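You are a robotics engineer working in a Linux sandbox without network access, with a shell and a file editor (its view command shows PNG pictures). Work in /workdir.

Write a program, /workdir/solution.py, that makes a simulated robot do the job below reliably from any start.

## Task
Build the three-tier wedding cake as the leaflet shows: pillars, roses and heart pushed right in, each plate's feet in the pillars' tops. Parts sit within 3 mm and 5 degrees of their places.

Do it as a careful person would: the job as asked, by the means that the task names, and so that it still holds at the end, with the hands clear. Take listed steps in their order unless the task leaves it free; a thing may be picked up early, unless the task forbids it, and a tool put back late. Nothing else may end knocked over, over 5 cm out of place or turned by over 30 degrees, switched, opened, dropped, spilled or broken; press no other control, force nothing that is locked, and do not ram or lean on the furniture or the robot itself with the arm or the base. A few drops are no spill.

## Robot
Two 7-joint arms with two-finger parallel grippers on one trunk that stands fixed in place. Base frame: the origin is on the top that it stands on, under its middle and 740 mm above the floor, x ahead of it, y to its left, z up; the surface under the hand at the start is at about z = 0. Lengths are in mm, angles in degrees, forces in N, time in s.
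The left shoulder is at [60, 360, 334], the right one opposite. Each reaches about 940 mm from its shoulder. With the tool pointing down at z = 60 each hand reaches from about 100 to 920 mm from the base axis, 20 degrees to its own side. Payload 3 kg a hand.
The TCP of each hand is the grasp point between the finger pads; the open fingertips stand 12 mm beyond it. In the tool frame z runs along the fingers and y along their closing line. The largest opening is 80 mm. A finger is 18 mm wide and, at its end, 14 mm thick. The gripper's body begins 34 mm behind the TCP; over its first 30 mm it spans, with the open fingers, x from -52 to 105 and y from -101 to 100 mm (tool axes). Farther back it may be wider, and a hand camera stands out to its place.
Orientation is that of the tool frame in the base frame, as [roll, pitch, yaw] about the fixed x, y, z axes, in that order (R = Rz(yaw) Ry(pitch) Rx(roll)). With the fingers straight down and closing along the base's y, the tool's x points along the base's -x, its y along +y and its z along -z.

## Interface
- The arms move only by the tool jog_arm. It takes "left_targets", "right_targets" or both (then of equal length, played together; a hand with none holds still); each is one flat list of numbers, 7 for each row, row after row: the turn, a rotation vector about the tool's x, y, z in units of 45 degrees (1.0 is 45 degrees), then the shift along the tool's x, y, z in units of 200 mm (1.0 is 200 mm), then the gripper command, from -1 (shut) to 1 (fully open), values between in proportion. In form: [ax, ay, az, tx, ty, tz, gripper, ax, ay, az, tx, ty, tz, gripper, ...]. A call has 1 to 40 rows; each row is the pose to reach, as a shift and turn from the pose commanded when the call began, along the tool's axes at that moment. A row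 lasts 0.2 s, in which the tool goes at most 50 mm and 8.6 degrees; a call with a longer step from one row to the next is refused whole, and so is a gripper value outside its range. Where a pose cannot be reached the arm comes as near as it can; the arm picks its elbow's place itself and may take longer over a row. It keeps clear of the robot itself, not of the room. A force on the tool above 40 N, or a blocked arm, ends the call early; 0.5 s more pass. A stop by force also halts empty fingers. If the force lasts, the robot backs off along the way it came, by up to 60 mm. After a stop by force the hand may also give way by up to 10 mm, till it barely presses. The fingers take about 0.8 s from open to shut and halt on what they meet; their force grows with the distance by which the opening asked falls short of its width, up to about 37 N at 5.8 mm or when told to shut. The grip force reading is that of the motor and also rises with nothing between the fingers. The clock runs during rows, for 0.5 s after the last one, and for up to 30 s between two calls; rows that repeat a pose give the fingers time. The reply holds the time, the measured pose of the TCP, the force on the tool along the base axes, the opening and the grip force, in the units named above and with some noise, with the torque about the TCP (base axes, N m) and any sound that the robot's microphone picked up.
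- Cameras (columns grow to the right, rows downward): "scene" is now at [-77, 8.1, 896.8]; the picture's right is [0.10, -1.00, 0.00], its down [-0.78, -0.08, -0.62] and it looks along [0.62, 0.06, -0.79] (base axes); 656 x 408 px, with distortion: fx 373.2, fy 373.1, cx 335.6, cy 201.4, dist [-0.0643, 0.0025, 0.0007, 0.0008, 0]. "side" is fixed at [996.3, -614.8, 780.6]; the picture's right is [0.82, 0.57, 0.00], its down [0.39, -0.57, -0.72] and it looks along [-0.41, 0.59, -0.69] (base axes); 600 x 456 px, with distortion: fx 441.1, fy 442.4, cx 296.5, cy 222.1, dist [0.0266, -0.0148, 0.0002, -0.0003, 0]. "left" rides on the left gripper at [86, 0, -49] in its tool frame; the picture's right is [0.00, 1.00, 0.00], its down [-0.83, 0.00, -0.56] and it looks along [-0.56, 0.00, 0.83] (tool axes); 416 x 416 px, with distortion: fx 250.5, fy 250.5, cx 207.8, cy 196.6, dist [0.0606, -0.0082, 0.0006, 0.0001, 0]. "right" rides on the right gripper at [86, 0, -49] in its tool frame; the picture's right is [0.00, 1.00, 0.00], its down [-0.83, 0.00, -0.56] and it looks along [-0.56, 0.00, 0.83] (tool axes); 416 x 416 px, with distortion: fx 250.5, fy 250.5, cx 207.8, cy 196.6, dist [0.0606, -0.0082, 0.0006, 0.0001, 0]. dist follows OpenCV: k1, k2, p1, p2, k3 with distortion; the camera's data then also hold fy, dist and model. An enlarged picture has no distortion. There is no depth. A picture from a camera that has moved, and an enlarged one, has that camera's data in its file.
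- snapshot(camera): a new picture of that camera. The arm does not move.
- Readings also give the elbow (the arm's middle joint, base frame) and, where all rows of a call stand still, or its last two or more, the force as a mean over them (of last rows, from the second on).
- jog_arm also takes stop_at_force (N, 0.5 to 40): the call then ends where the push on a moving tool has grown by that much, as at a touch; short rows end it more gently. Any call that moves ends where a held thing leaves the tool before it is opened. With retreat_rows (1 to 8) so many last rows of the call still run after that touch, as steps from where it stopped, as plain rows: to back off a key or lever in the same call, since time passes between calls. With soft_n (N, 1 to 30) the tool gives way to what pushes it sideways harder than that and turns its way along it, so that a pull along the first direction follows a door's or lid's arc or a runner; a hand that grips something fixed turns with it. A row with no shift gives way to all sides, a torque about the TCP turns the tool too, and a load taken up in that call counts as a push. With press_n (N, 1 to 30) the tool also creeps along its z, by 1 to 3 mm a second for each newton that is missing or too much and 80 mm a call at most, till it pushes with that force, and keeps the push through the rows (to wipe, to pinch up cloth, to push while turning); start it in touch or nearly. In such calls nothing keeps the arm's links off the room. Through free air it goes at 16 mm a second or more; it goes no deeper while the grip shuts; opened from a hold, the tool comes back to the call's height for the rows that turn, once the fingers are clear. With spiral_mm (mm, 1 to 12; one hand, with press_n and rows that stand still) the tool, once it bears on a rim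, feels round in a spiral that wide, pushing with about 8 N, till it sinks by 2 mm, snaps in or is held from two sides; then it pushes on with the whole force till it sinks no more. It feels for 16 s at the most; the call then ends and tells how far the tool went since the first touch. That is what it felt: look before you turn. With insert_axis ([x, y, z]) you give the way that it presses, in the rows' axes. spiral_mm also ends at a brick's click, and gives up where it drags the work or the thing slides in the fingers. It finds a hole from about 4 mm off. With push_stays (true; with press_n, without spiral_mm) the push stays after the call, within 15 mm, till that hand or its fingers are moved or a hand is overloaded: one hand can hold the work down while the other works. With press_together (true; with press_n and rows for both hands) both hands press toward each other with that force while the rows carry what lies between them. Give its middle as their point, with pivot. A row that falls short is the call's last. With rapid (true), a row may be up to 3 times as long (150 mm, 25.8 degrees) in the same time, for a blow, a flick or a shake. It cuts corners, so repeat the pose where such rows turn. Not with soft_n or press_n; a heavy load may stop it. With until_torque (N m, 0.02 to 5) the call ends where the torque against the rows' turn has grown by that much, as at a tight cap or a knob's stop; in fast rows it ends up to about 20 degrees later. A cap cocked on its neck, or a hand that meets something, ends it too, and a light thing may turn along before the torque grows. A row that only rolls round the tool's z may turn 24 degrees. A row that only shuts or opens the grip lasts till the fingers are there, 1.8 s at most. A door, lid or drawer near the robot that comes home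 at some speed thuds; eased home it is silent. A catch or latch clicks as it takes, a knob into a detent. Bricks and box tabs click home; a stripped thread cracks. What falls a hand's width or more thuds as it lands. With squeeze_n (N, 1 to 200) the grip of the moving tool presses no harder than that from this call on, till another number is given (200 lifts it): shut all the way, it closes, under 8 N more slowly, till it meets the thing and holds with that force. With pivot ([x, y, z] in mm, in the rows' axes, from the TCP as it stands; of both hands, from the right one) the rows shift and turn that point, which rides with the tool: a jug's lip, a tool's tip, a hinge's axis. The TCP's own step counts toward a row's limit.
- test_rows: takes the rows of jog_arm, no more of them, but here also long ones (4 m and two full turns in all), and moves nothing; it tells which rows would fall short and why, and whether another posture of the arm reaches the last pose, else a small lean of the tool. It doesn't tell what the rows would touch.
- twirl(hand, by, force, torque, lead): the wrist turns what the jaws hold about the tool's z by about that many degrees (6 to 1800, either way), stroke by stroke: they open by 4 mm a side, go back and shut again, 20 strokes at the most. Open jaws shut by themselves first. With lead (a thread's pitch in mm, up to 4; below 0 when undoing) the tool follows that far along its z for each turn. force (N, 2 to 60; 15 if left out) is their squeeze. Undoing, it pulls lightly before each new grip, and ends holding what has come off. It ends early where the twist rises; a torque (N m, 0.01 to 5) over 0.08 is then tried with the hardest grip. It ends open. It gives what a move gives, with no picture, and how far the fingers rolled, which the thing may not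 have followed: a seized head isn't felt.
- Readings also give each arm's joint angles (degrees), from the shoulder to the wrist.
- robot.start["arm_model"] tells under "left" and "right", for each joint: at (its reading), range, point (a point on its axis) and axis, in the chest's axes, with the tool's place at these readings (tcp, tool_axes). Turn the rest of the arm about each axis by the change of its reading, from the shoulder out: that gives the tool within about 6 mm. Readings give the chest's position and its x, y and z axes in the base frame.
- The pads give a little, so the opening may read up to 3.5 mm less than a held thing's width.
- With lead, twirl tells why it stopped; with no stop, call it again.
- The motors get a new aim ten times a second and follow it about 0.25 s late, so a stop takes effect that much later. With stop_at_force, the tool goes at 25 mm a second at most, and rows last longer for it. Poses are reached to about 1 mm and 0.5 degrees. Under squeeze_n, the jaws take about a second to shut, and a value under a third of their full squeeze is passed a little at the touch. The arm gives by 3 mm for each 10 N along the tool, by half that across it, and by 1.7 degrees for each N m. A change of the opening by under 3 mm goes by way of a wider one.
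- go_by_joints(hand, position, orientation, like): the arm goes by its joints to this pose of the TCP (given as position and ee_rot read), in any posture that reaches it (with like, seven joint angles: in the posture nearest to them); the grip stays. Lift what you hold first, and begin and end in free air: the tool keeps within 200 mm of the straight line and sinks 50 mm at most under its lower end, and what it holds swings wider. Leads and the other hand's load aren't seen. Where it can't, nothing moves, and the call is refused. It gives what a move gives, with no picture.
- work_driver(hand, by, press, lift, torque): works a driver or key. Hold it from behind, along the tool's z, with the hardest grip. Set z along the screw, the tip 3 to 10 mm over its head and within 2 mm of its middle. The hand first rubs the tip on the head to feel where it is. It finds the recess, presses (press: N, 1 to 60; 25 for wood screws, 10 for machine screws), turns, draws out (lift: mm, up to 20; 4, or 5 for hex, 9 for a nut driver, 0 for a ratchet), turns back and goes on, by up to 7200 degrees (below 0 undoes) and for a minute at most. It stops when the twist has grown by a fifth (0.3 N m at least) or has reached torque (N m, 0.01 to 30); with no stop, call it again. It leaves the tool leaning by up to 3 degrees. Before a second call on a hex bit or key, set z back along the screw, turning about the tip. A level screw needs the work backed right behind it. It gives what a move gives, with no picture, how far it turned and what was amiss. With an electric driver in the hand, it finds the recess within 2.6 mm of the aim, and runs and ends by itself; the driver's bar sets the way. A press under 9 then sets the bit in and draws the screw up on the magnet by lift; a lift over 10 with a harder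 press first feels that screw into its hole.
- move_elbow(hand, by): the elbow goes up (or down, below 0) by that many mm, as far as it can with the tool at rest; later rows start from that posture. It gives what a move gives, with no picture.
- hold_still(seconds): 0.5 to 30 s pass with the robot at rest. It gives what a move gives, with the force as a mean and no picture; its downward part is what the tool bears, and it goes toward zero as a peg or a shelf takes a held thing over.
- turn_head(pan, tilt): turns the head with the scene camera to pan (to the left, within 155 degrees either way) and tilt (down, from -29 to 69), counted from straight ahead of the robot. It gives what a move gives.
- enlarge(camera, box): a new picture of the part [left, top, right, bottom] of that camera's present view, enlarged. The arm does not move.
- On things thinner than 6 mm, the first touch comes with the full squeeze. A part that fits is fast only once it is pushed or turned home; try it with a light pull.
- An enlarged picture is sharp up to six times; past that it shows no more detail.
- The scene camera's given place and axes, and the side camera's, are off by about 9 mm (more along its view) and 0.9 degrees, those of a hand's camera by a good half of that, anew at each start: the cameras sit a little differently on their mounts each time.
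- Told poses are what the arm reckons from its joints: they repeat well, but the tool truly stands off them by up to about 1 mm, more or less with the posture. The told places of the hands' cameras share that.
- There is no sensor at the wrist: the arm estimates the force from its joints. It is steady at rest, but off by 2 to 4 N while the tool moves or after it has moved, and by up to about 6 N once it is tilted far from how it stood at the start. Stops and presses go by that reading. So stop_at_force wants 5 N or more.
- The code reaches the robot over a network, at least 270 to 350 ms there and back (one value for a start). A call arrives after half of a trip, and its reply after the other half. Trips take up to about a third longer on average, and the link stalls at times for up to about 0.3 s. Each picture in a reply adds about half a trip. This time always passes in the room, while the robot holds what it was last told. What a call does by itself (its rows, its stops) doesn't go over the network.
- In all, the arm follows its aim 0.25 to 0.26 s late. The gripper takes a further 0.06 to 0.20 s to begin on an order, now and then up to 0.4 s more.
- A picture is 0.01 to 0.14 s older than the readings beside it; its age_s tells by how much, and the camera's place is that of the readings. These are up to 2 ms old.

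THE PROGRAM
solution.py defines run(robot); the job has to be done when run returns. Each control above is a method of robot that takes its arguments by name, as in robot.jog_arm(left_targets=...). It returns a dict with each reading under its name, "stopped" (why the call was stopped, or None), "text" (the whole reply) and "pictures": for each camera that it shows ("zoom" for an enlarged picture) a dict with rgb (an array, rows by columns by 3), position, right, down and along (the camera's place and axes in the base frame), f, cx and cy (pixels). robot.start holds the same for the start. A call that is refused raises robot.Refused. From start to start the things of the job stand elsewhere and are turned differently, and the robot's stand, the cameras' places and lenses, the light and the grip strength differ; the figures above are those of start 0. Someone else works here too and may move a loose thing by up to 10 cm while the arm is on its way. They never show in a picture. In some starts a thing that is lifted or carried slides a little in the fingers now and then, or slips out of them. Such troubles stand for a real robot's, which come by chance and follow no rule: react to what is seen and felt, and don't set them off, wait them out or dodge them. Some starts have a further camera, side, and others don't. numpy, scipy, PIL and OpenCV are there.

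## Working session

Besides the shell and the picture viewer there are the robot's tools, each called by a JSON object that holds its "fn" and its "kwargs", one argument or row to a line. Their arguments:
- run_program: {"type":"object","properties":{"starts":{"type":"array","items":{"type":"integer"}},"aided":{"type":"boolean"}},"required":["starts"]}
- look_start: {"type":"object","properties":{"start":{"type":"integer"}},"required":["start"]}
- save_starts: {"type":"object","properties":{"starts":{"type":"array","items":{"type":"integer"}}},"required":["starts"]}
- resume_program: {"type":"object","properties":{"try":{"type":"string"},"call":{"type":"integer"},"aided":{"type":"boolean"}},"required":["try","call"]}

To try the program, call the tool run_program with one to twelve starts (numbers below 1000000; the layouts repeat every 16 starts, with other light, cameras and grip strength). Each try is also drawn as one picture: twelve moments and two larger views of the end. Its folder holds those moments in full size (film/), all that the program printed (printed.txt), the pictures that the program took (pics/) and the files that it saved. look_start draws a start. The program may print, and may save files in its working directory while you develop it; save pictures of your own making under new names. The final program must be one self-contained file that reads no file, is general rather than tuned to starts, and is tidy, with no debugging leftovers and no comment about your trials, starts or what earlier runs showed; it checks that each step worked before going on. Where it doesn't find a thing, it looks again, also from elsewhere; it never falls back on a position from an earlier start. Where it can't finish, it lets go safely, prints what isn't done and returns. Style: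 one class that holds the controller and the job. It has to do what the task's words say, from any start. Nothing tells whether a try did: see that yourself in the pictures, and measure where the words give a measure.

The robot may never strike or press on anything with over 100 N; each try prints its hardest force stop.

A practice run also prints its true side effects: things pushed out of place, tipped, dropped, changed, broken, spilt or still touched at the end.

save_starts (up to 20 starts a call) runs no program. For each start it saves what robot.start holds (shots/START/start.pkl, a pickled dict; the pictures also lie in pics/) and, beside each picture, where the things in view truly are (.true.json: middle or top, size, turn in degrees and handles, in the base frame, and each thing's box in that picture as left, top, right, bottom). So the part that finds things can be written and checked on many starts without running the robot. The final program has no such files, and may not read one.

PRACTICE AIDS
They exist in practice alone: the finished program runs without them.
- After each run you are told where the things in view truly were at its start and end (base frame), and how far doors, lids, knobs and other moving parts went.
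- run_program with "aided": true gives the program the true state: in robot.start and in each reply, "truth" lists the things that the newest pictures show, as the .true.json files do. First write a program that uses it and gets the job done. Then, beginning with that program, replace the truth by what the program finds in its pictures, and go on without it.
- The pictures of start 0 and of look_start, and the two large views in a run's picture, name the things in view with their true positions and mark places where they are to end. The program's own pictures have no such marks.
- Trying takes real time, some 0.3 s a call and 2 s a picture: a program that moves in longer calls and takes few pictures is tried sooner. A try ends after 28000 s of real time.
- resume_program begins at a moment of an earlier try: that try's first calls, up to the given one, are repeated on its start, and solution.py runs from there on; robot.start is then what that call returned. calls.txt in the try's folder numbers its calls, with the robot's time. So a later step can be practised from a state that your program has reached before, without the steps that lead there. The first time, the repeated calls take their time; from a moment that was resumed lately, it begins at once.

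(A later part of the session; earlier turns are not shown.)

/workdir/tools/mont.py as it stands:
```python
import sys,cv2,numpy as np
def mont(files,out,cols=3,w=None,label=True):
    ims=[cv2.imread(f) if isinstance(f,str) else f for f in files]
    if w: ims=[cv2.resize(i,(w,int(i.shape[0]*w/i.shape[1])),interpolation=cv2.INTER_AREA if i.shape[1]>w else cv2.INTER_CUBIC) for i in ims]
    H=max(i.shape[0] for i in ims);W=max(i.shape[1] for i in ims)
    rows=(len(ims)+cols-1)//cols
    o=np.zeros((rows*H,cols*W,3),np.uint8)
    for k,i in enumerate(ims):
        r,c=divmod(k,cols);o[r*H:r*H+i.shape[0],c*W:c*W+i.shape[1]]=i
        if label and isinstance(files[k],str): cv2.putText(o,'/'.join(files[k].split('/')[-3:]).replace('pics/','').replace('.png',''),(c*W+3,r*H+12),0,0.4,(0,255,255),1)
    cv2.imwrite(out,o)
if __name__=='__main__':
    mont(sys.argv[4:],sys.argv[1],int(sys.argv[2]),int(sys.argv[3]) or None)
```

View /tmp/m.png

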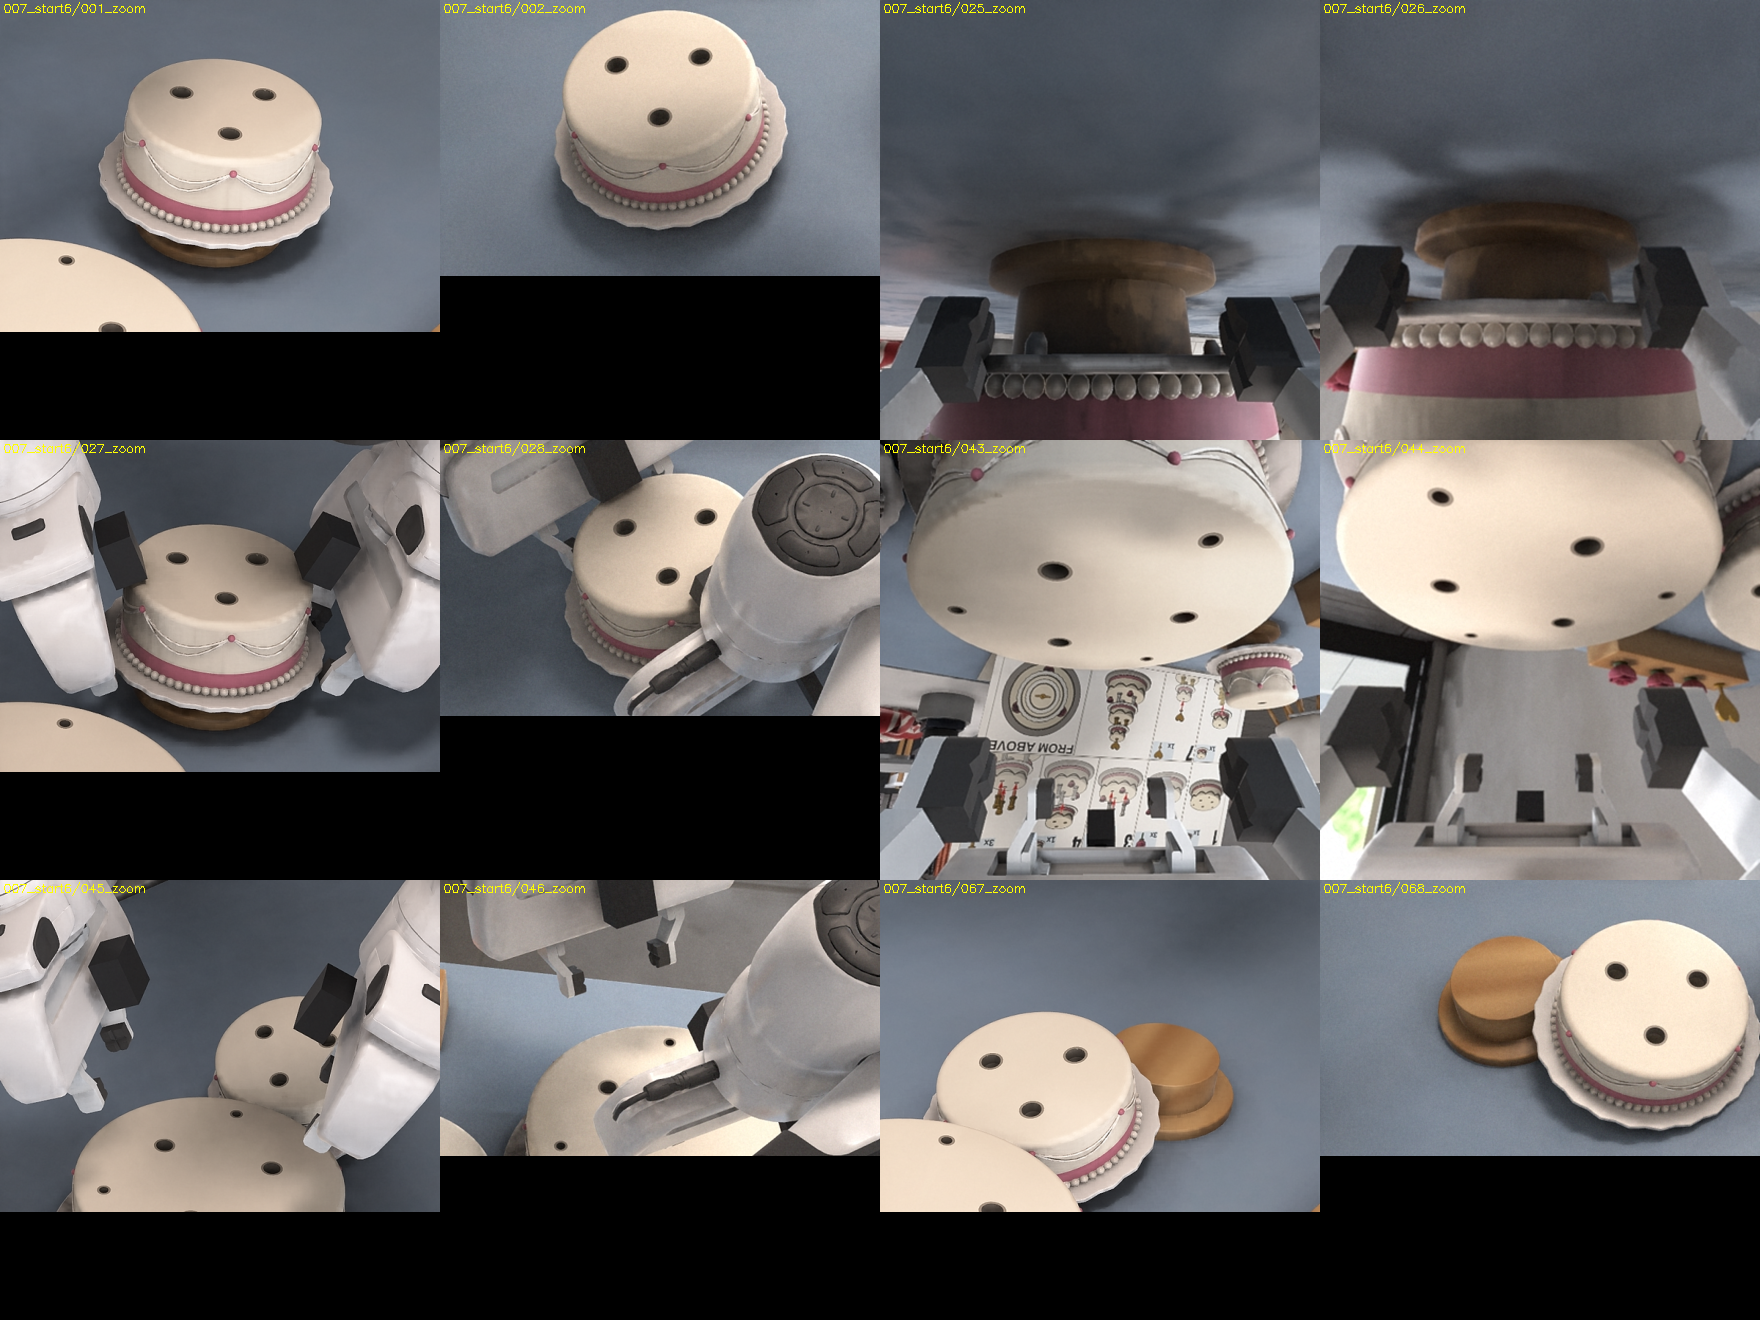

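```bash
cd /workdir; ls; cat tools/base.py; cat /tmp/e1.py
```

```text
pics
runs
shots
solution.py
start0
tools
import time, pickle, json
import numpy as np, cv2
from scipy.spatial.transform import Rotation as Rot
def Rz(a): return Rot.from_euler('z',a,degrees=True).as_matrix()
def Ry(a): return Rot.from_euler('y',a,degrees=True).as_matrix()
def Rx(a): return Rot.from_euler('x',a,degrees=True).as_matrix()
DOWN=np.diag([-1.,1,-1])
def proj(c,P):
    P=np.atleast_2d(P)-c['position']
    z=P@c['along'];x=P@c['right']/z;y=P@c['down']/z
    if 'dist' in c:
        k1,k2,p1,p2,k3=c['dist'];r=x*x+y*y;k=1+k1*r+k2*r*r+k3*r**3
        x,y=x*k+2*p1*x*y+p2*(r+2*x*x),y*k+p1*(r+2*y*y)+2*p2*x*y
    return np.c_[c['cx']+c['f']*x,c['cy']+c.get('fy',c['f'])*y]
class B:
    def __init__(s,robot):
        s.r=robot;s.last=robot.start;s.cams=dict(robot.start['pictures']);s.cmd={h:s.pose(h) for h in('left','right')}
        s.grip={h:s.last[h+'_finger_gap'] for h in('left','right')}
    def pose(s,h): return np.array(s.last[h+'_position']),Rot.from_euler('xyz',s.last[h+'_ee_rot'],degrees=True).as_matrix()
    def call(s,name,**k):
        t=time.time();r=getattr(s.r,name)(**k)
        if 'left_position' in r: s.last=r
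        for n,p in r.get('pictures',{}).items():
            if n!='zoom': s.cams[n]=p
        print('#',name,'real %.1f'%(time.time()-t),'t',r.get('time_s'),list(r.get('pictures',{})),r.get('stopped'))
        return r
    def rows(s,h,way,n=None,step=45,turn=8):
        p0,R0=s.cmd[h];out=[];p,R=p0,R0
        for q,Q,g in way:
            q=np.array(q,float);rv=Rot.from_matrix(R.T@Q).as_rotvec()
            k=n or max(1,int(np.ceil(max(np.linalg.norm(q-p)/step,np.degrees(np.linalg.norm(rv))/turn))))
            for i in range(1,k+1):
                pi=p+(q-p)*i/k;Ri=R@Rot.from_rotvec(rv*i/k).as_matrix()
                out.append(np.r_[np.degrees(Rot.from_matrix(R0.T@Ri).as_rotvec())/45,R0.T@(pi-p0)/200,np.clip(g/40-1,-1,1)])
            p,R=q,Q
        return out
    def move(s,goals,hold=1,step=45,turn=8,**k):
        rows={}
        for h,way in goals.items():
            way=[(w[0],w[1],w[2] if len(w)>2 else s.grip[h]) for w in way];goals[h]=way
            rows[h]=s.rows(h,way,step=step,turn=turn)
        n=max(len(r) for r in rows.values())+hold
        a={h+'_targets':[float(v) for r in rr+[rr[-1]]*(n-len(rr)) for v in r] for h,rr in rows.items()}
        r=s.call('jog_arm',**a,**k)
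        for h,way in goals.items():
            s.cmd[h]=(np.array(way[-1][0],float),way[-1][1]);s.grip[h]=way[-1][2]
            p,R=s.pose(h)
            print('  ',h,'at',p,'err',np.round(p-s.cmd[h][0],1),np.round(np.degrees(Rot.from_matrix(R@s.cmd[h][1].T).as_rotvec()),2),'F',r[h+'_wrist_force'],'M',r[h+'_moment'],'gap',r[h+'_finger_gap'],r[h+'_finger_force'],'q',r[h+'_joint angles'])
            if r['stopped'] or 'press_n' in k: s.cmd[h]=(p,R)
        extra=[l for l in r['text'].split('\n') if not l.startswith(('left_','right_','chest','head pan','time_s'))]
        if extra: print('   >>',' | '.join(extra))
        return r
    def zoom(s,cam,P,size):
        c=s.cams[cam];u=proj(c,P)[0];H,W=c['rgb'].shape[:2]
        w=size*c['f']/((np.array(P)-c['position'])@c['along'])/2;h=w*H/W
        box=[max(0,u[0]-w),max(0,u[1]-h),min(W,u[0]+w),min(H,u[1]+h)]
        return s.call('enlarge',camera=cam,box=[int(round(v)) for v in box])['pictures']['zoom']
    def truth(s,name): return [t for t in s.r.start['truth'] if name in t['name']]
    def mount(s,h):
        c=s.r.start['pictures'][h];p=np.array(s.r.start[h+'_position']);R=Rot.from_euler('xyz',s.r.start[h+'_ee_rot'],degrees=True).as_matrix()
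        return R.T@(c['position']-p),R.T@np.c_[c['right'],c['down'],c['along']]
    def viewpose(s,h,P,dist,yaw,tilt):
        t,C=s.mount(h);R=Rz(yaw)@Ry(-tilt)@DOWN
        return np.array(P)-dist*(R@C[:,2])-R@t,R
    def shot(s,h,P,size,tag=''):
        t,C=s.mount(h);p,R=s.pose(h);C=R@C
        s.cams[h]=dict(s.cams[h],position=p+R@t,right=C[:,0],down=C[:,1],along=C[:,2])
        z=s.zoom(h,P,size);s.log=getattr(s,'log',[])+[dict(tag=tag,hand=h,p=p,R=R,pic=z,last={k:v for k,v in s.last.items() if k not in('pictures','text')})]
        pickle.dump(s.log,open('log.pkl','wb'));return z
    def go(s,h,p,R,g=None,**k):
        g=s.grip[h] if g is None else g
        n=len(s.rows(h,[(p,R,g)]))
        if n>36:
            p0,R0=s.cmd[h];s.move({h:[((p0+p)/2,R0@Rot.from_rotvec(Rot.from_matrix(R0.T@R).as_rotvec()/2).as_matrix(),g)]})
        return s.move({h:[(p,R,g)]},hold=2,**k)
def run(robot):
    b=B(robot)
    off={'left':np.array([0.9,-1.3,0.2]),'right':np.array([0.6,-0.8,1.1])}
    def hands(C,psi,out,phi=24,gap=60,zc=3):
        o={}
        for h,az in(('left',psi),('right',psi+180)):
            R=Rz(az+180)@Ry(-phi)@DOWN
            c=np.array(C)+off[h]+Rz(az)@[np.sqrt(79**2-(gap/2)**2)+out,0,0]
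            o[h]=[(c-R@[-9,0,zc],R,gap)]
        return o
    def sq(psi):
        u=Rz(psi)[:,0];r=b.call('hold_still',seconds=0.5)
        L,R=np.array(r['left_mean force']),np.array(r['right_mean force'])
        print('SQ',np.round([L@u,R@u,L[2],R[2],(b.pose('left')[0]-b.pose('right')[0])@u],1),r['left_finger_gap'],r['right_finger_gap'],r['left_finger_force'],r['right_finger_force'])
    def pics(C):
        b.shot('left',C,190);b.shot('right',C,190);b.zoom('side',C,300);b.zoom('scene',C,300)
    M=np.array([533,310,38.])
    b.zoom('side',M,300);b.zoom('scene',M,300)
    b.move({'left':hands(M+[0,0,200],50,15)['left']});b.move({'right':hands(M+[0,0,300],50,15)['right']})
    b.move(hands(M+[0,0,100],50,12),step=25);b.move(hands(M,50,10),step=20);sq(50)
    for out in(4,2,1,0,-1,-2):
        b.move(hands(M,50,out));sq(50)
    pics(M+[0,0,20])
    for dz in(3,10,40):
        b.move(hands(M+[0,0,dz],50,-2),step=10);sq(50)
    b.move(hands(M+[0,0,140],50,-2),step=15);sq(50)
    N=np.array([615,50,178.]);M2=M+[0,0,140]
    def path(A,a,Bb,bb,n):
        o={'left':[],'right':[]}
        for i in range(1,n+1):
            t=i/n;t=t*t*(3-2*t)
            for h,w in hands(A+(Bb-A)*t,a+(bb-a)*t,-2).items():o[h]+=w
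        return o
    b.move(path(M2,50,N,34,24));sq(34);pics(N+[0,0,20])
    b.move(path(N,34,M2,50,24));sq(50)
    b.move(hands(M+[0,0,12],50,-2),step=15);sq(50)
    for dz in(3,1,0,-1):
        b.move(hands(M+[0,0,dz],50,-2));sq(50)
    b.move(hands(M,50,10),step=4);b.move(hands(M+[0,0,200],50,12),step=25)
    b.move({'right':[([560,-200,350],DOWN)],'left':[([560,450,350],DOWN)]})
    b.zoom('side',M,300);b.zoom('scene',M,300)
```

```bash
cd /workdir; cat tools/lib.py; cat tools/kin.py; cat /tmp/cal.py; cat /tmp/two2.py
```

```text
import sys,json,glob,numpy as np,cv2
sys.path.insert(0,'/workdir/tools')
from base import proj,Rz,Ry,Rx,DOWN,Rot
from mont import mont
def load(p):
    c=json.load(open(p.replace('.png','.json')))
    c={k:(np.array(v,float) if isinstance(v,list) else v) for k,v in c.items()}
    c['rgb']=cv2.imread(p)[:,:,::-1].copy();return c
def warp(c,o,u,v,w,h):
    X,Y=np.meshgrid(np.arange(w),np.arange(h))
    P=np.array(o)+X.reshape(-1,1)*np.array(u)+Y.reshape(-1,1)*np.array(v)
    q=proj(c,P).astype(np.float32).reshape(h,w,2)
    return cv2.remap(c['rgb'],q[...,0],q[...,1],cv2.INTER_LINEAR)
import pickle
def ray(c,u):
    u=np.atleast_2d(u);return c['along']+np.outer((u[:,0]-c['cx'])/c['f'],c['right'])+np.outer((u[:,1]-c['cy'])/c['f'],c['down'])
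def onz(c,u,z):
    d=ray(c,u);return c['position']+d*((z-c['position'][2])/d[:,2])[:,None]
CAL6={'left':[-1.42,-2.91,10.63,-.35,.23,-.5,.995],'right':[-8.6,3.56,2.77,.05,-.33,-.52,1.005]}
def corr(e,x=None):
    x=np.array(CAL6[e['hand']] if x is None else x)
    c=dict(e['pic']);R=e['R'];Q=R@Rot.from_rotvec(np.radians(x[3:6])).as_matrix()@R.T
    c['position']=c['position']+R@x[:3];c['f']=c['f']*x[6]
    for k in('right','down','along'):c[k]=Q@c[k]
    return c
def grid(w,x0,y0,s,step=10,sy=-1,lab=2):
    w=w[:,:,::-1].copy();H,W=w.shape[:2]
    for v in range(int(np.ceil(x0/step))*step,int(x0+W/s),step):
        x=int((v-x0)*s);w[::4,x]=(0,255,255) if v else (0,0,255)
        if v%(lab*step)==0:cv2.putText(w,str(v),(x-8,16),0,0.4,(0,255,255))
    for v in range(-500,500,step):
        y=int((v-y0)*s*sy)
        if 0<=y<H:
            w[y,::4]=(0,255,255) if v else (0,0,255)
            if v%(lab*step)==0:cv2.putText(w,str(v),(0,y+3),0,0.4,(0,255,255))
    return w
import numpy as np, pickle, json, glob
from scipy.spatial.transform import Rotation as Rot
from base import Rz,Ry,Rx,DOWN
def rod(v):
    import cv2
    return cv2.Rodrigues(np.asarray(v,float))[0]
def rv(R):
    return Rot.from_matrix(R).as_rotvec()
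class Arm:
    def __init__(s,st,h):
        m=st['arm_model'][h];s.at=np.array(m['at']);s.rng=np.array(m['range']);c=np.array(st['chest position'])
        s.pt=np.array(m['point'])+c;s.ax=np.array(m['axis']);s.ax/=np.linalg.norm(s.ax,axis=1)[:,None];s.tcp=np.array(m['tcp'])+c;s.R=np.array(m['tool_axes']).T
    def fk(s,q):
        R=np.eye(3);t=np.zeros(3);P=[];A=[]
        for p,a,d in zip(s.pt,s.ax,np.radians(q-s.at)):
            P.append(R@p+t);A.append(R@a);S=rod(a*d);t=t+R@(p-S@p);R=R@S
        return R@s.tcp+t,R@s.R,np.array(P),np.array(A)
    def ik(s,p,R,q0,rest=None):
        q=np.array(q0,float);rest=np.array([0,10,0,110,0,70,-45.]) if rest is None else rest
        lo,hi=s.rng[:,0]+4,s.rng[:,1]-4
        for it in range(60):
            t,Q,P,A=s.fk(q);e=np.r_[(p-t)/300,rv(R@Q.T)]
            J=np.r_[np.cross(A,t-P).T/300,A.T]
            Ji=J.T@np.linalg.inv(J@J.T+1e-3*np.eye(6))
            pull=np.radians(rest-q)*[.3,0,1,0,.5,0,0]+np.radians(np.clip(lo+20-q,0,None)-np.clip(q-hi+20,0,None))*3
            d=Ji@e+(pull-Ji@J@pull)*(0.3 if it<40 else 0)
            d=np.degrees(d);d*=min(1,20/max(np.abs(d).max(),1e-9));q=np.clip(q+d,lo,hi)
            if np.abs(d).max()<0.1 and np.linalg.norm(e)<2e-3:break
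        return q if np.linalg.norm(e)<5e-3 else None
    def solve(s,p,R):
        best=None
        az=np.degrees(np.arctan2(p[1]-s.pt[0][1],p[0]-60))*np.sign(s.ax[0][2])
        for q7 in(-45,60,-150):
            q=s.ik(p,R,[az,10,0,110,0,70,q7])
            if q is not None: return q
def boxpts(lo,hi,sp=10):
    ax=[np.linspace(a,b,max(2,int(np.ceil((b-a)/sp))+1)) for a,b in zip(lo,hi)]
    G=np.stack(np.meshgrid(*ax,indexing='ij'),-1).reshape(-1,3)
    return G[((G==lo)|(G==hi)).any(1)]
BODY=np.concatenate([boxpts(np.array(a),np.array(b),sp) for a,b,sp in [((-21,-100,-50),(21,100,-34),10),((-30,-103,-110),(30,103,-55),15),((-53,-19,-84),(-29,19,-44),10),((72,-16,-84),(108,16,-48),10),((-42,-42,-185),(42,42,-110),20),((-30,-98,-160),(30,98,-110),25)]])
def fingers(g):
    f=np.r_[boxpts(np.array([-9,0,-6]),np.array([9,14,12]),6),boxpts(np.array([-10,10,-34]),np.array([10,25,-20]),7)]+[0,g/2,0]
    return np.r_[f,f*[1,-1,1]]
def sd(P,ob):
    if ob[0]=='c':
        _,x,y,r,z0,z1=ob;d=np.c_[np.hypot(P[:,0]-x,P[:,1]-y)-r,np.abs(P[:,2]-(z0+z1)/2)-(z1-z0)/2]
    else:
        _,c,R,h=ob;d=np.abs((P-c)@R)-h
    return np.linalg.norm(np.maximum(d,0),axis=1)+np.minimum(d.max(1),0)
def links(arm,q):
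    t,R,P,A=arm.fk(q);side=A[5]*np.sign(-arm.pt[0][1]);f=A[4]*np.sign(A[4]@(P[3]-P[4]))
    S=[np.r_[P[4]+f*d+side*o,r] for d,o,r in[(0,-10,50),(0,40,48),(0,88,48),(50,100,42),(100,100,42),(150,75,45),(200,35,55),(250,0,62),(310,0,62),(380,0,65)]]
    S+=[np.r_[t-R[:,2]*k,50] for k in(165,205,245)]
    return np.array(S)
def truth(s):
    seen={}
    for f in glob.glob(f'/workdir/shots/{s}/pics/*.true.json'):
        for t in json.load(open(f))['things']:seen[(t['name'],tuple(t['centre']))]=t
    return list(seen.values())
import sys;sys.path.insert(0,'/workdir/tools')
from lib import *
import pickle
from scipy.optimize import least_squares
from scipy.ndimage import map_coordinates
log=pickle.load(open('runs/004_start6/log.pkl','rb'))
def ray(c,u):
    u=np.atleast_2d(u);return c['along']+np.outer((u[:,0]-c['cx'])/c['f'],c['right'])+np.outer((u[:,1]-c['cy'])/c['f'],c['down'])
def onz(c,u,z):
    d=ray(c,u);return c['position']+d*((z-c['position'][2])/d[:,2])[:,None]
def holes(c,z):
    g=c['rgb'].astype(np.float32).mean(2)
    bg=cv2.morphologyEx(cv2.GaussianBlur(g,(0,0),1),cv2.MORPH_CLOSE,np.ones((61,61)))
    m=(g<0.8*bg).astype(np.uint8)
    n,lab,st,ce=cv2.connectedComponentsWithStats(m);out=[]
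    for i in range(1,n):
        if not 40<st[i,4]<3000 or (g/bg)[lab==i].min()>0.25: continue
        ys,xs=np.nonzero(lab==i);P=onz(c,np.c_[xs,ys],z);C=P.mean(0);r=np.linalg.norm(P-C,axis=1).max()
        if r>10 or np.sqrt(2*((P-C)**2).sum(1).mean())<0.85*r: continue
        for it in range(2):
            a=np.arange(48)*np.pi/24;D=np.c_[np.cos(a),np.sin(a),0*a];s=np.arange(r-1.3,r+2.5,0.05)
            Q=C+D[:,None]*s[None,:,None];u=proj(c,Q.reshape(-1,3));v=map_coordinates(g,[u[:,1],u[:,0]],order=1).reshape(48,-1)
            th=v[:,-10:].mean(1)*0.8;k=len(s)-np.argmax((v<th[:,None])[:,::-1],1)-1
            rr=s[k];x=np.linalg.lstsq(np.c_[D[:,:2],np.ones(48)],rr,rcond=None)[0];C[:2]+=x[:2];r=x[2]
        out.append((proj(c,C)[0],C,r))
    return out
def pattern(x,y,yaw,z,r1,r2):
    a=np.radians(yaw+90+np.arange(3)*120);b=a+np.pi
    return np.r_[np.c_[x+r1*np.cos(a),y+r1*np.sin(a),z+0*a],np.c_[x+r2*np.cos(b),y+r2*np.sin(b),z+0*a]]
def corr(e,x,f=1):
    c=dict(e['pic']);R=e['R'];Q=R@Rot.from_rotvec(np.radians(x[3:6])).as_matrix()@R.T
    c['position']=c['position']+R@x[:3];c['f']=c['f']*f
    for k in('right','down','along'):c[k]=Q@c[k]
    return c
cal={}
for h in('left','right'):
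    E=[e for e in log if e['hand']==h and e['tag']=='bot'];obs=[]
    for e in E:
        P=pattern(615,50,90,88,48,84)
        for u,C,r in holes(e['pic'],88):
            d=np.linalg.norm(P-C,axis=1)
            if d.min()<20: obs.append((e,d.argmin(),u,r))
    print(h,len(obs),np.mean([o[3] for o in obs if o[1]<3]),np.mean([o[3] for o in obs if o[1]>=3]))
    for mode in range(3):
        def res(x):
            P=pattern(*x[6:12]);r=[(proj(corr(e,x,1+x[12]/100),P[i])[0]-u)*0.55 for e,i,u,_ in obs]
            return np.r_[np.concatenate(r),x[12]*(100 if mode!=1 else 0.001),(x[9]-88)*(100 if mode==2 else 0)]
        s=least_squares(res,np.r_[np.zeros(6),615,50,90,88,48,84,0]);print(np.round(s.x,2),'rms',np.sqrt(np.mean(s.fun**2)))
        if mode==0: print(np.round(s.fun[:-2].reshape(-1,2).T,1))
    cal[h]=s.x
pickle.dump(cal,open('/tmp/cal6.pkl','wb'))
for e in log:
    if e['tag'] in('mid','top'):
        c=corr(e,cal[e['hand']]);H=holes(c,95 if e['tag']=='mid' else 85);P=np.array([x[1] for x in H])
        if len(P):print(e['tag'],P.mean(0),np.linalg.norm(P-P.mean(0),axis=1),np.degrees(np.arctan2(*(P-P.mean(0))[:,1::-1].T)),[x[2] for x in H])
def grid(w,x0,y0,s,step=10,sy=-1):
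    w=w[:,:,::-1].copy();H,W=w.shape[:2]
    for v in range(int(np.ceil(x0/step))*step,int(x0+W/s),step):
        x=int((v-x0)*s);cv2.line(w,(x,0),(x,6),(0,255,255));w[::4,x]=(0,255,255) if v else (0,0,255)
        if v%(2*step)==0:cv2.putText(w,str(v),(x-8,16),0,0.35,(0,255,255))
    for v in range(-500,500,step):
        y=int((v-y0)*s*sy)
        if 0<=y<H:
            w[y,::4]=(0,255,255) if v else (0,0,255)
            if v%(2*step)==0:cv2.putText(w,str(v),(0,y+3),0,0.35,(0,255,255))
    return w
H=[e for e in log if e['tag']=='hand'];ims=[]
for e,s,x0,y0 in zip([H[0],H[2],H[4]],(2.2,2.2,6),(-130,-130,-45),(200,200,60)):
    c=corr(e,cal['left']);p=np.array(e['last']['right_position'])
    ims.append(grid(warp(c,p+[x0,0,y0],[1/s,0,0],[0,0,-1/s],560,500),x0,y0,s))
mont(ims,'/tmp/m.png',3)
e=[e for e in log if e['tag']=='top'][0];c=corr(e,cal['right'])
g=c['rgb'].astype(float);m=((g[...,0]-g[...,1])>0.25*g[...,0]).astype(np.uint8);n,l,st,ce=cv2.connectedComponentsWithStats(m)
P=onz(c,ce[1:][st[1:,4]>20],75)-[534.8,-224,0];print(np.hypot(P[:,0],P[:,1]),np.degrees(np.arctan2(P[:,1],P[:,0]))-86)
m=(g[...,0]-g[...,2])>0.14*g[...,0];m=cv2.morphologyEx(m.astype(np.uint8),cv2.MORPH_OPEN,np.ones((31,31)));ys,xs=np.nonzero(m);P=onz(c,np.c_[xs,ys],81);print(np.ptp(P,axis=0))
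import sys;sys.path.insert(0,'/workdir/tools')
from kin import *
LEAF={5:(345,-190,95),11:(335,-250,100)}
for s in range(16):
    st=pickle.load(open(f'shots/{s}/start.pkl','rb'));arms={h:Arm(st,h) for h in('left','right')}
    if s==0:print(arms['left'].rng,arms['right'].rng, arms['right'].fk(np.array([12.4, 22.4, -2.5, 108.3, 1.4, 49.3, 59.3]))[0])
    T=truth(s);g=lambda n:[t for t in T if n in t['name']]
    B=np.array(g('bottom')[0]['centre'] if g('bottom') else [615,50,44.]);M=g('middle')[0];H=g('heart')[0]
    L=(*g('leaflet')[0]['centre'][:2],g('leaflet')[0]['yaw']) if g('leaflet') else LEAF[s]
    obs={'board':('c',*B[:2],122,0,12),'cake':('c',*B[:2],102,0,88)}
    for k in range(3):
        a=np.radians(120*k);obs[f'rose{k}']=('c',B[0]+79*np.cos(a),B[1]+79*np.sin(a),16,88,115);obs[f'pil{k}']=('c',B[0]-48*np.cos(a),B[1]-48*np.sin(a),13,88,148)
    R=Rz(H['yaw']);obs['block']=('b',np.array([*H['centre'][:2],22])-R[:,0]*96,R,np.array([125,30,22]));obs['heart']=('b',np.array([*H['centre'][:2],70]),R,np.array([24,4,27]))
    R=Rz(L[2]-90)@Ry(-26.5);obs['leaf']=('b',np.array([L[0],L[1],133])+Rz(L[2]-90)@[30,0,0],R,np.array([4,210,149]))
    obs['table']=('b',np.array([500,0,-50]),np.eye(3),np.array([900,900,50]))

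    def hand(C,az,phi,side,gap=60,zc=5,out=0):
        R=Rz(az+180)@Ry(-phi)@DOWN
        if side<0:R=R@Rz(180)
        c=np.array(C)+Rz(az)@[np.sqrt(79**2-(gap/2)**2)+out,0,0]
        return c-R@[-9*side,0,zc],R
    def one(h,az,phi,side):
        worst=(40,'')
        for C,a in(([*M['centre'][:2],38],az),([B[0],B[1],150],az+90-M['yaw'])):
            p,R=hand(C,a,phi,side,out=6);P=np.r_[BODY,fingers(60)]@R.T+p
            worst=min(worst,min((sd(P,o).min(),str(C[2])+n) for n,o in obs.items()))
        if worst[0]<0:return worst
        best=(-99,'ik')
        for sw in(0,-60,60):
            w=worst;q=None;rest=np.array([0,10,sw,110,0,70,0.])
            for C,a in(([*M['centre'][:2],38],az),([B[0],B[1],150],az+90-M['yaw']),([B[0],B[1],185],az+90-M['yaw'])):
                p,R=hand(C,a,phi,side,out=6)
                if q is None:q=arms[h].solve(p,R)
                if q is not None:q=arms[h].ik(p,R,q,rest)
                if q is None:w=(-99,'ik'+str(C[2]));break
                S=links(arms[h],q);w=min(w,min(((sd(S[:,:3],o)-S[:,3]).min()-5,f'arm{n}{sw}') for n,o in obs.items()))
            best=max(best,w)
            if best==worst:break
        return best
    res=[]
    for psi in range(-10,150,10):
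        r={}
        for h,az in(('left',psi),('right',psi+180)):
            for side in(1,-1):
                r[h,side]=max((round(w[0]),-phi,w[1]) for phi in ((18,24,32,40) if side>0 else (14,20,30)) for w in [one(h,az,phi,side)])
        for sl,sr in((1,1),(1,-1),(-1,1)):
            res.append((min(r['left',sl][0],r['right',sr][0]),psi,sl,sr,r['left',sl][1:],r['right',sr][1:]))
    print(s,M['yaw'],'n',sum(r[0]>8 for r in res))
    for k in((1,1),(1,-1),(-1,1)):print('    ',max(r for r in res if r[2:4]==k))
```

View /workdir/start0/pics/000_scene.png

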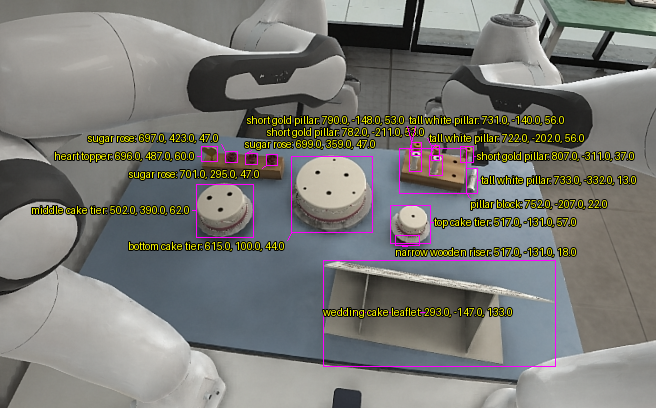

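View /workdir/start0/pics/000_side.png

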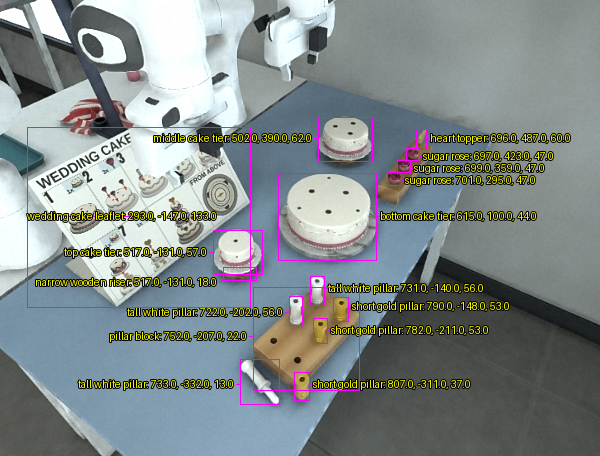

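```bash
cd /workdir; ls runs runs/007*/ runs/007*/pics; cat runs/007*/calls.txt | cut -c1-150 | head -70; cat /tmp/dump.py; python3 /tmp/dump.py | head -5 | cut -c1-600
```

```text
runs:
002_start0
003_start6
004_start6
005_start6
006_start6
007_start6

runs/007_start6/:
calls.txt
film
film.png
log.pkl
pics
printed.txt
solution.py

runs/007_start6/pics:
000_left.json
000_left.png
000_right.json
000_right.png
000_scene.json
000_scene.png
000_side.json
000_side.png
001_zoom.json
001_zoom.png
002_zoom.json
002_zoom.png
025_zoom.json
025_zoom.png
026_zoom.json
026_zoom.png
027_zoom.json
027_zoom.png
028_zoom.json
028_zoom.png
043_zoom.json
043_zoom.png
044_zoom.json
044_zoom.png
045_zoom.json
045_zoom.png
046_zoom.json
046_zoom.png
067_zoom.json
067_zoom.png
068_zoom.json
068_zoom.png
1 0.2 s enlarge
2 0.8 s enlarge
3 5.4 s jog_arm
4 9.2 s jog_arm
5 12.1 s jog_arm
6 14.4 s jog_arm
7 15.7 s hold_still
8 17.0 s jog_arm
9 18.3 s hold_still
10 19.6 s jog_arm
11 20.9 s hold_still
12 22.2 s jog_arm
13 23.6 s hold_still
14 24.8 s jog_arm
15 26.2 s hold_still
16 27.4 s jog_arm
17 28.8 s hold_still
18 30.1 s jog_arm
19 31.4 s hold_still
20 31.8 s enlarge
21 32.3 s enlarge
22 32.8 s enlarge
23 33.4 s enlarge
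24 34.8 s jog_arm
25 36.2 s hold_still
26 37.4 s jog_arm
27 38.8 s hold_still
28 40.5 s jog_arm
29 41.8 s hold_still
30 44.3 s jog_arm
31 45.6 s hold_still
32 51.5 s jog_arm
33 52.9 s hold_still
34 53.3 s enlarge
35 53.8 s enlarge
36 54.3 s enlarge
37 54.9 s enlarge
38 61.0 s jog_arm
39 62.3 s hold_still
40 64.9 s jog_arm
41 66.3 s hold_still
42 67.5 s jog_arm
43 68.8 s hold_still
44 70.0 s jog_arm
45 71.3 s hold_still
46 72.5 s jog_arm
47 73.8 s hold_still
48 75.2 s jog_arm
49 76.6 s hold_still
50 79.0 s jog_arm
51 81.9 s jog_arm
52 86.3 s jog_arm
53 86.7 s enlarge
54 87.2 s enlarge
import json,glob,pickle
for s in range(16):
    seen={}
    for f in glob.glob(f'shots/{s}/pics/*.true.json'):
        d=json.load(open(f))
        for t in d['things']:
            seen[(t['name'],tuple(t['centre']))]=t
    st=pickle.load(open(f'shots/{s}/start.pkl','rb'))
    print('=====',s, st['left_position'],st['right_position'],st['chest position'],st['head pan, tilt'])
    for k in sorted(seen):
        t=seen[k]
        print('  ',t['name'],t['centre'],t['size'],t['yaw'],t['tilt'],t['foot_top_z'],{a:b for a,b in t.items() if a not in('name','centre','size','yaw','tilt','foot_top_z','box')} or '')
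===== 0 [509.9, 132.9, 377.0] [521.6, -201.3, 336.7] [0.1, -0.1, 333.9] [5.6, 51.7]
   bottom cake tier [615.0, 100.0, 44.0] [244.0, 244.0, 88.0] 90.0 0 [0.0, 88.0] 
   heart topper [696.0, 487.0, 60.0] [48.0, 16.0, 75.0] 92.0 0 [22.0, 97.0] 
   middle cake tier [502.0, 390.0, 62.0] [158.0, 158.0, 66.0] 110.0 0 [29.0, 95.0] 
   narrow wooden riser [517.0, -131.0, 18.0] [78.0, 78.0, 36.0] 102.0 0 [0.0, 36.0] Traceback (most recent call last):
  File "/tmp/dump.py", line 12, in <module>
    print('  ',t['name'],t['centre'],t['size'],t['yaw'],t['tilt'],t['foot_top_z'],{a:b for a,b in t.items() if a not in('name','centre','size','yaw','tilt','foot_top_z','box')} or '')
    ~~~~~^^^^^^^^^^^^^^^^^^^^^^^^^^^^^^^^^^^^^^^^^^^^^^^^^^^^^^^^^^^^^^^^^^^^^^^^^^^^^^^^^^^^^^^^^^^^^^^^^^^^^^^^^^^^^^^^^^^^^^^^^^^^^^^^^^^^^^^^^^^^^^^^^^^^^^^^^^^^^^^^^^^^^^^^^^^^^^
BrokenPipeError: [Errno 32] Broken pipe
```

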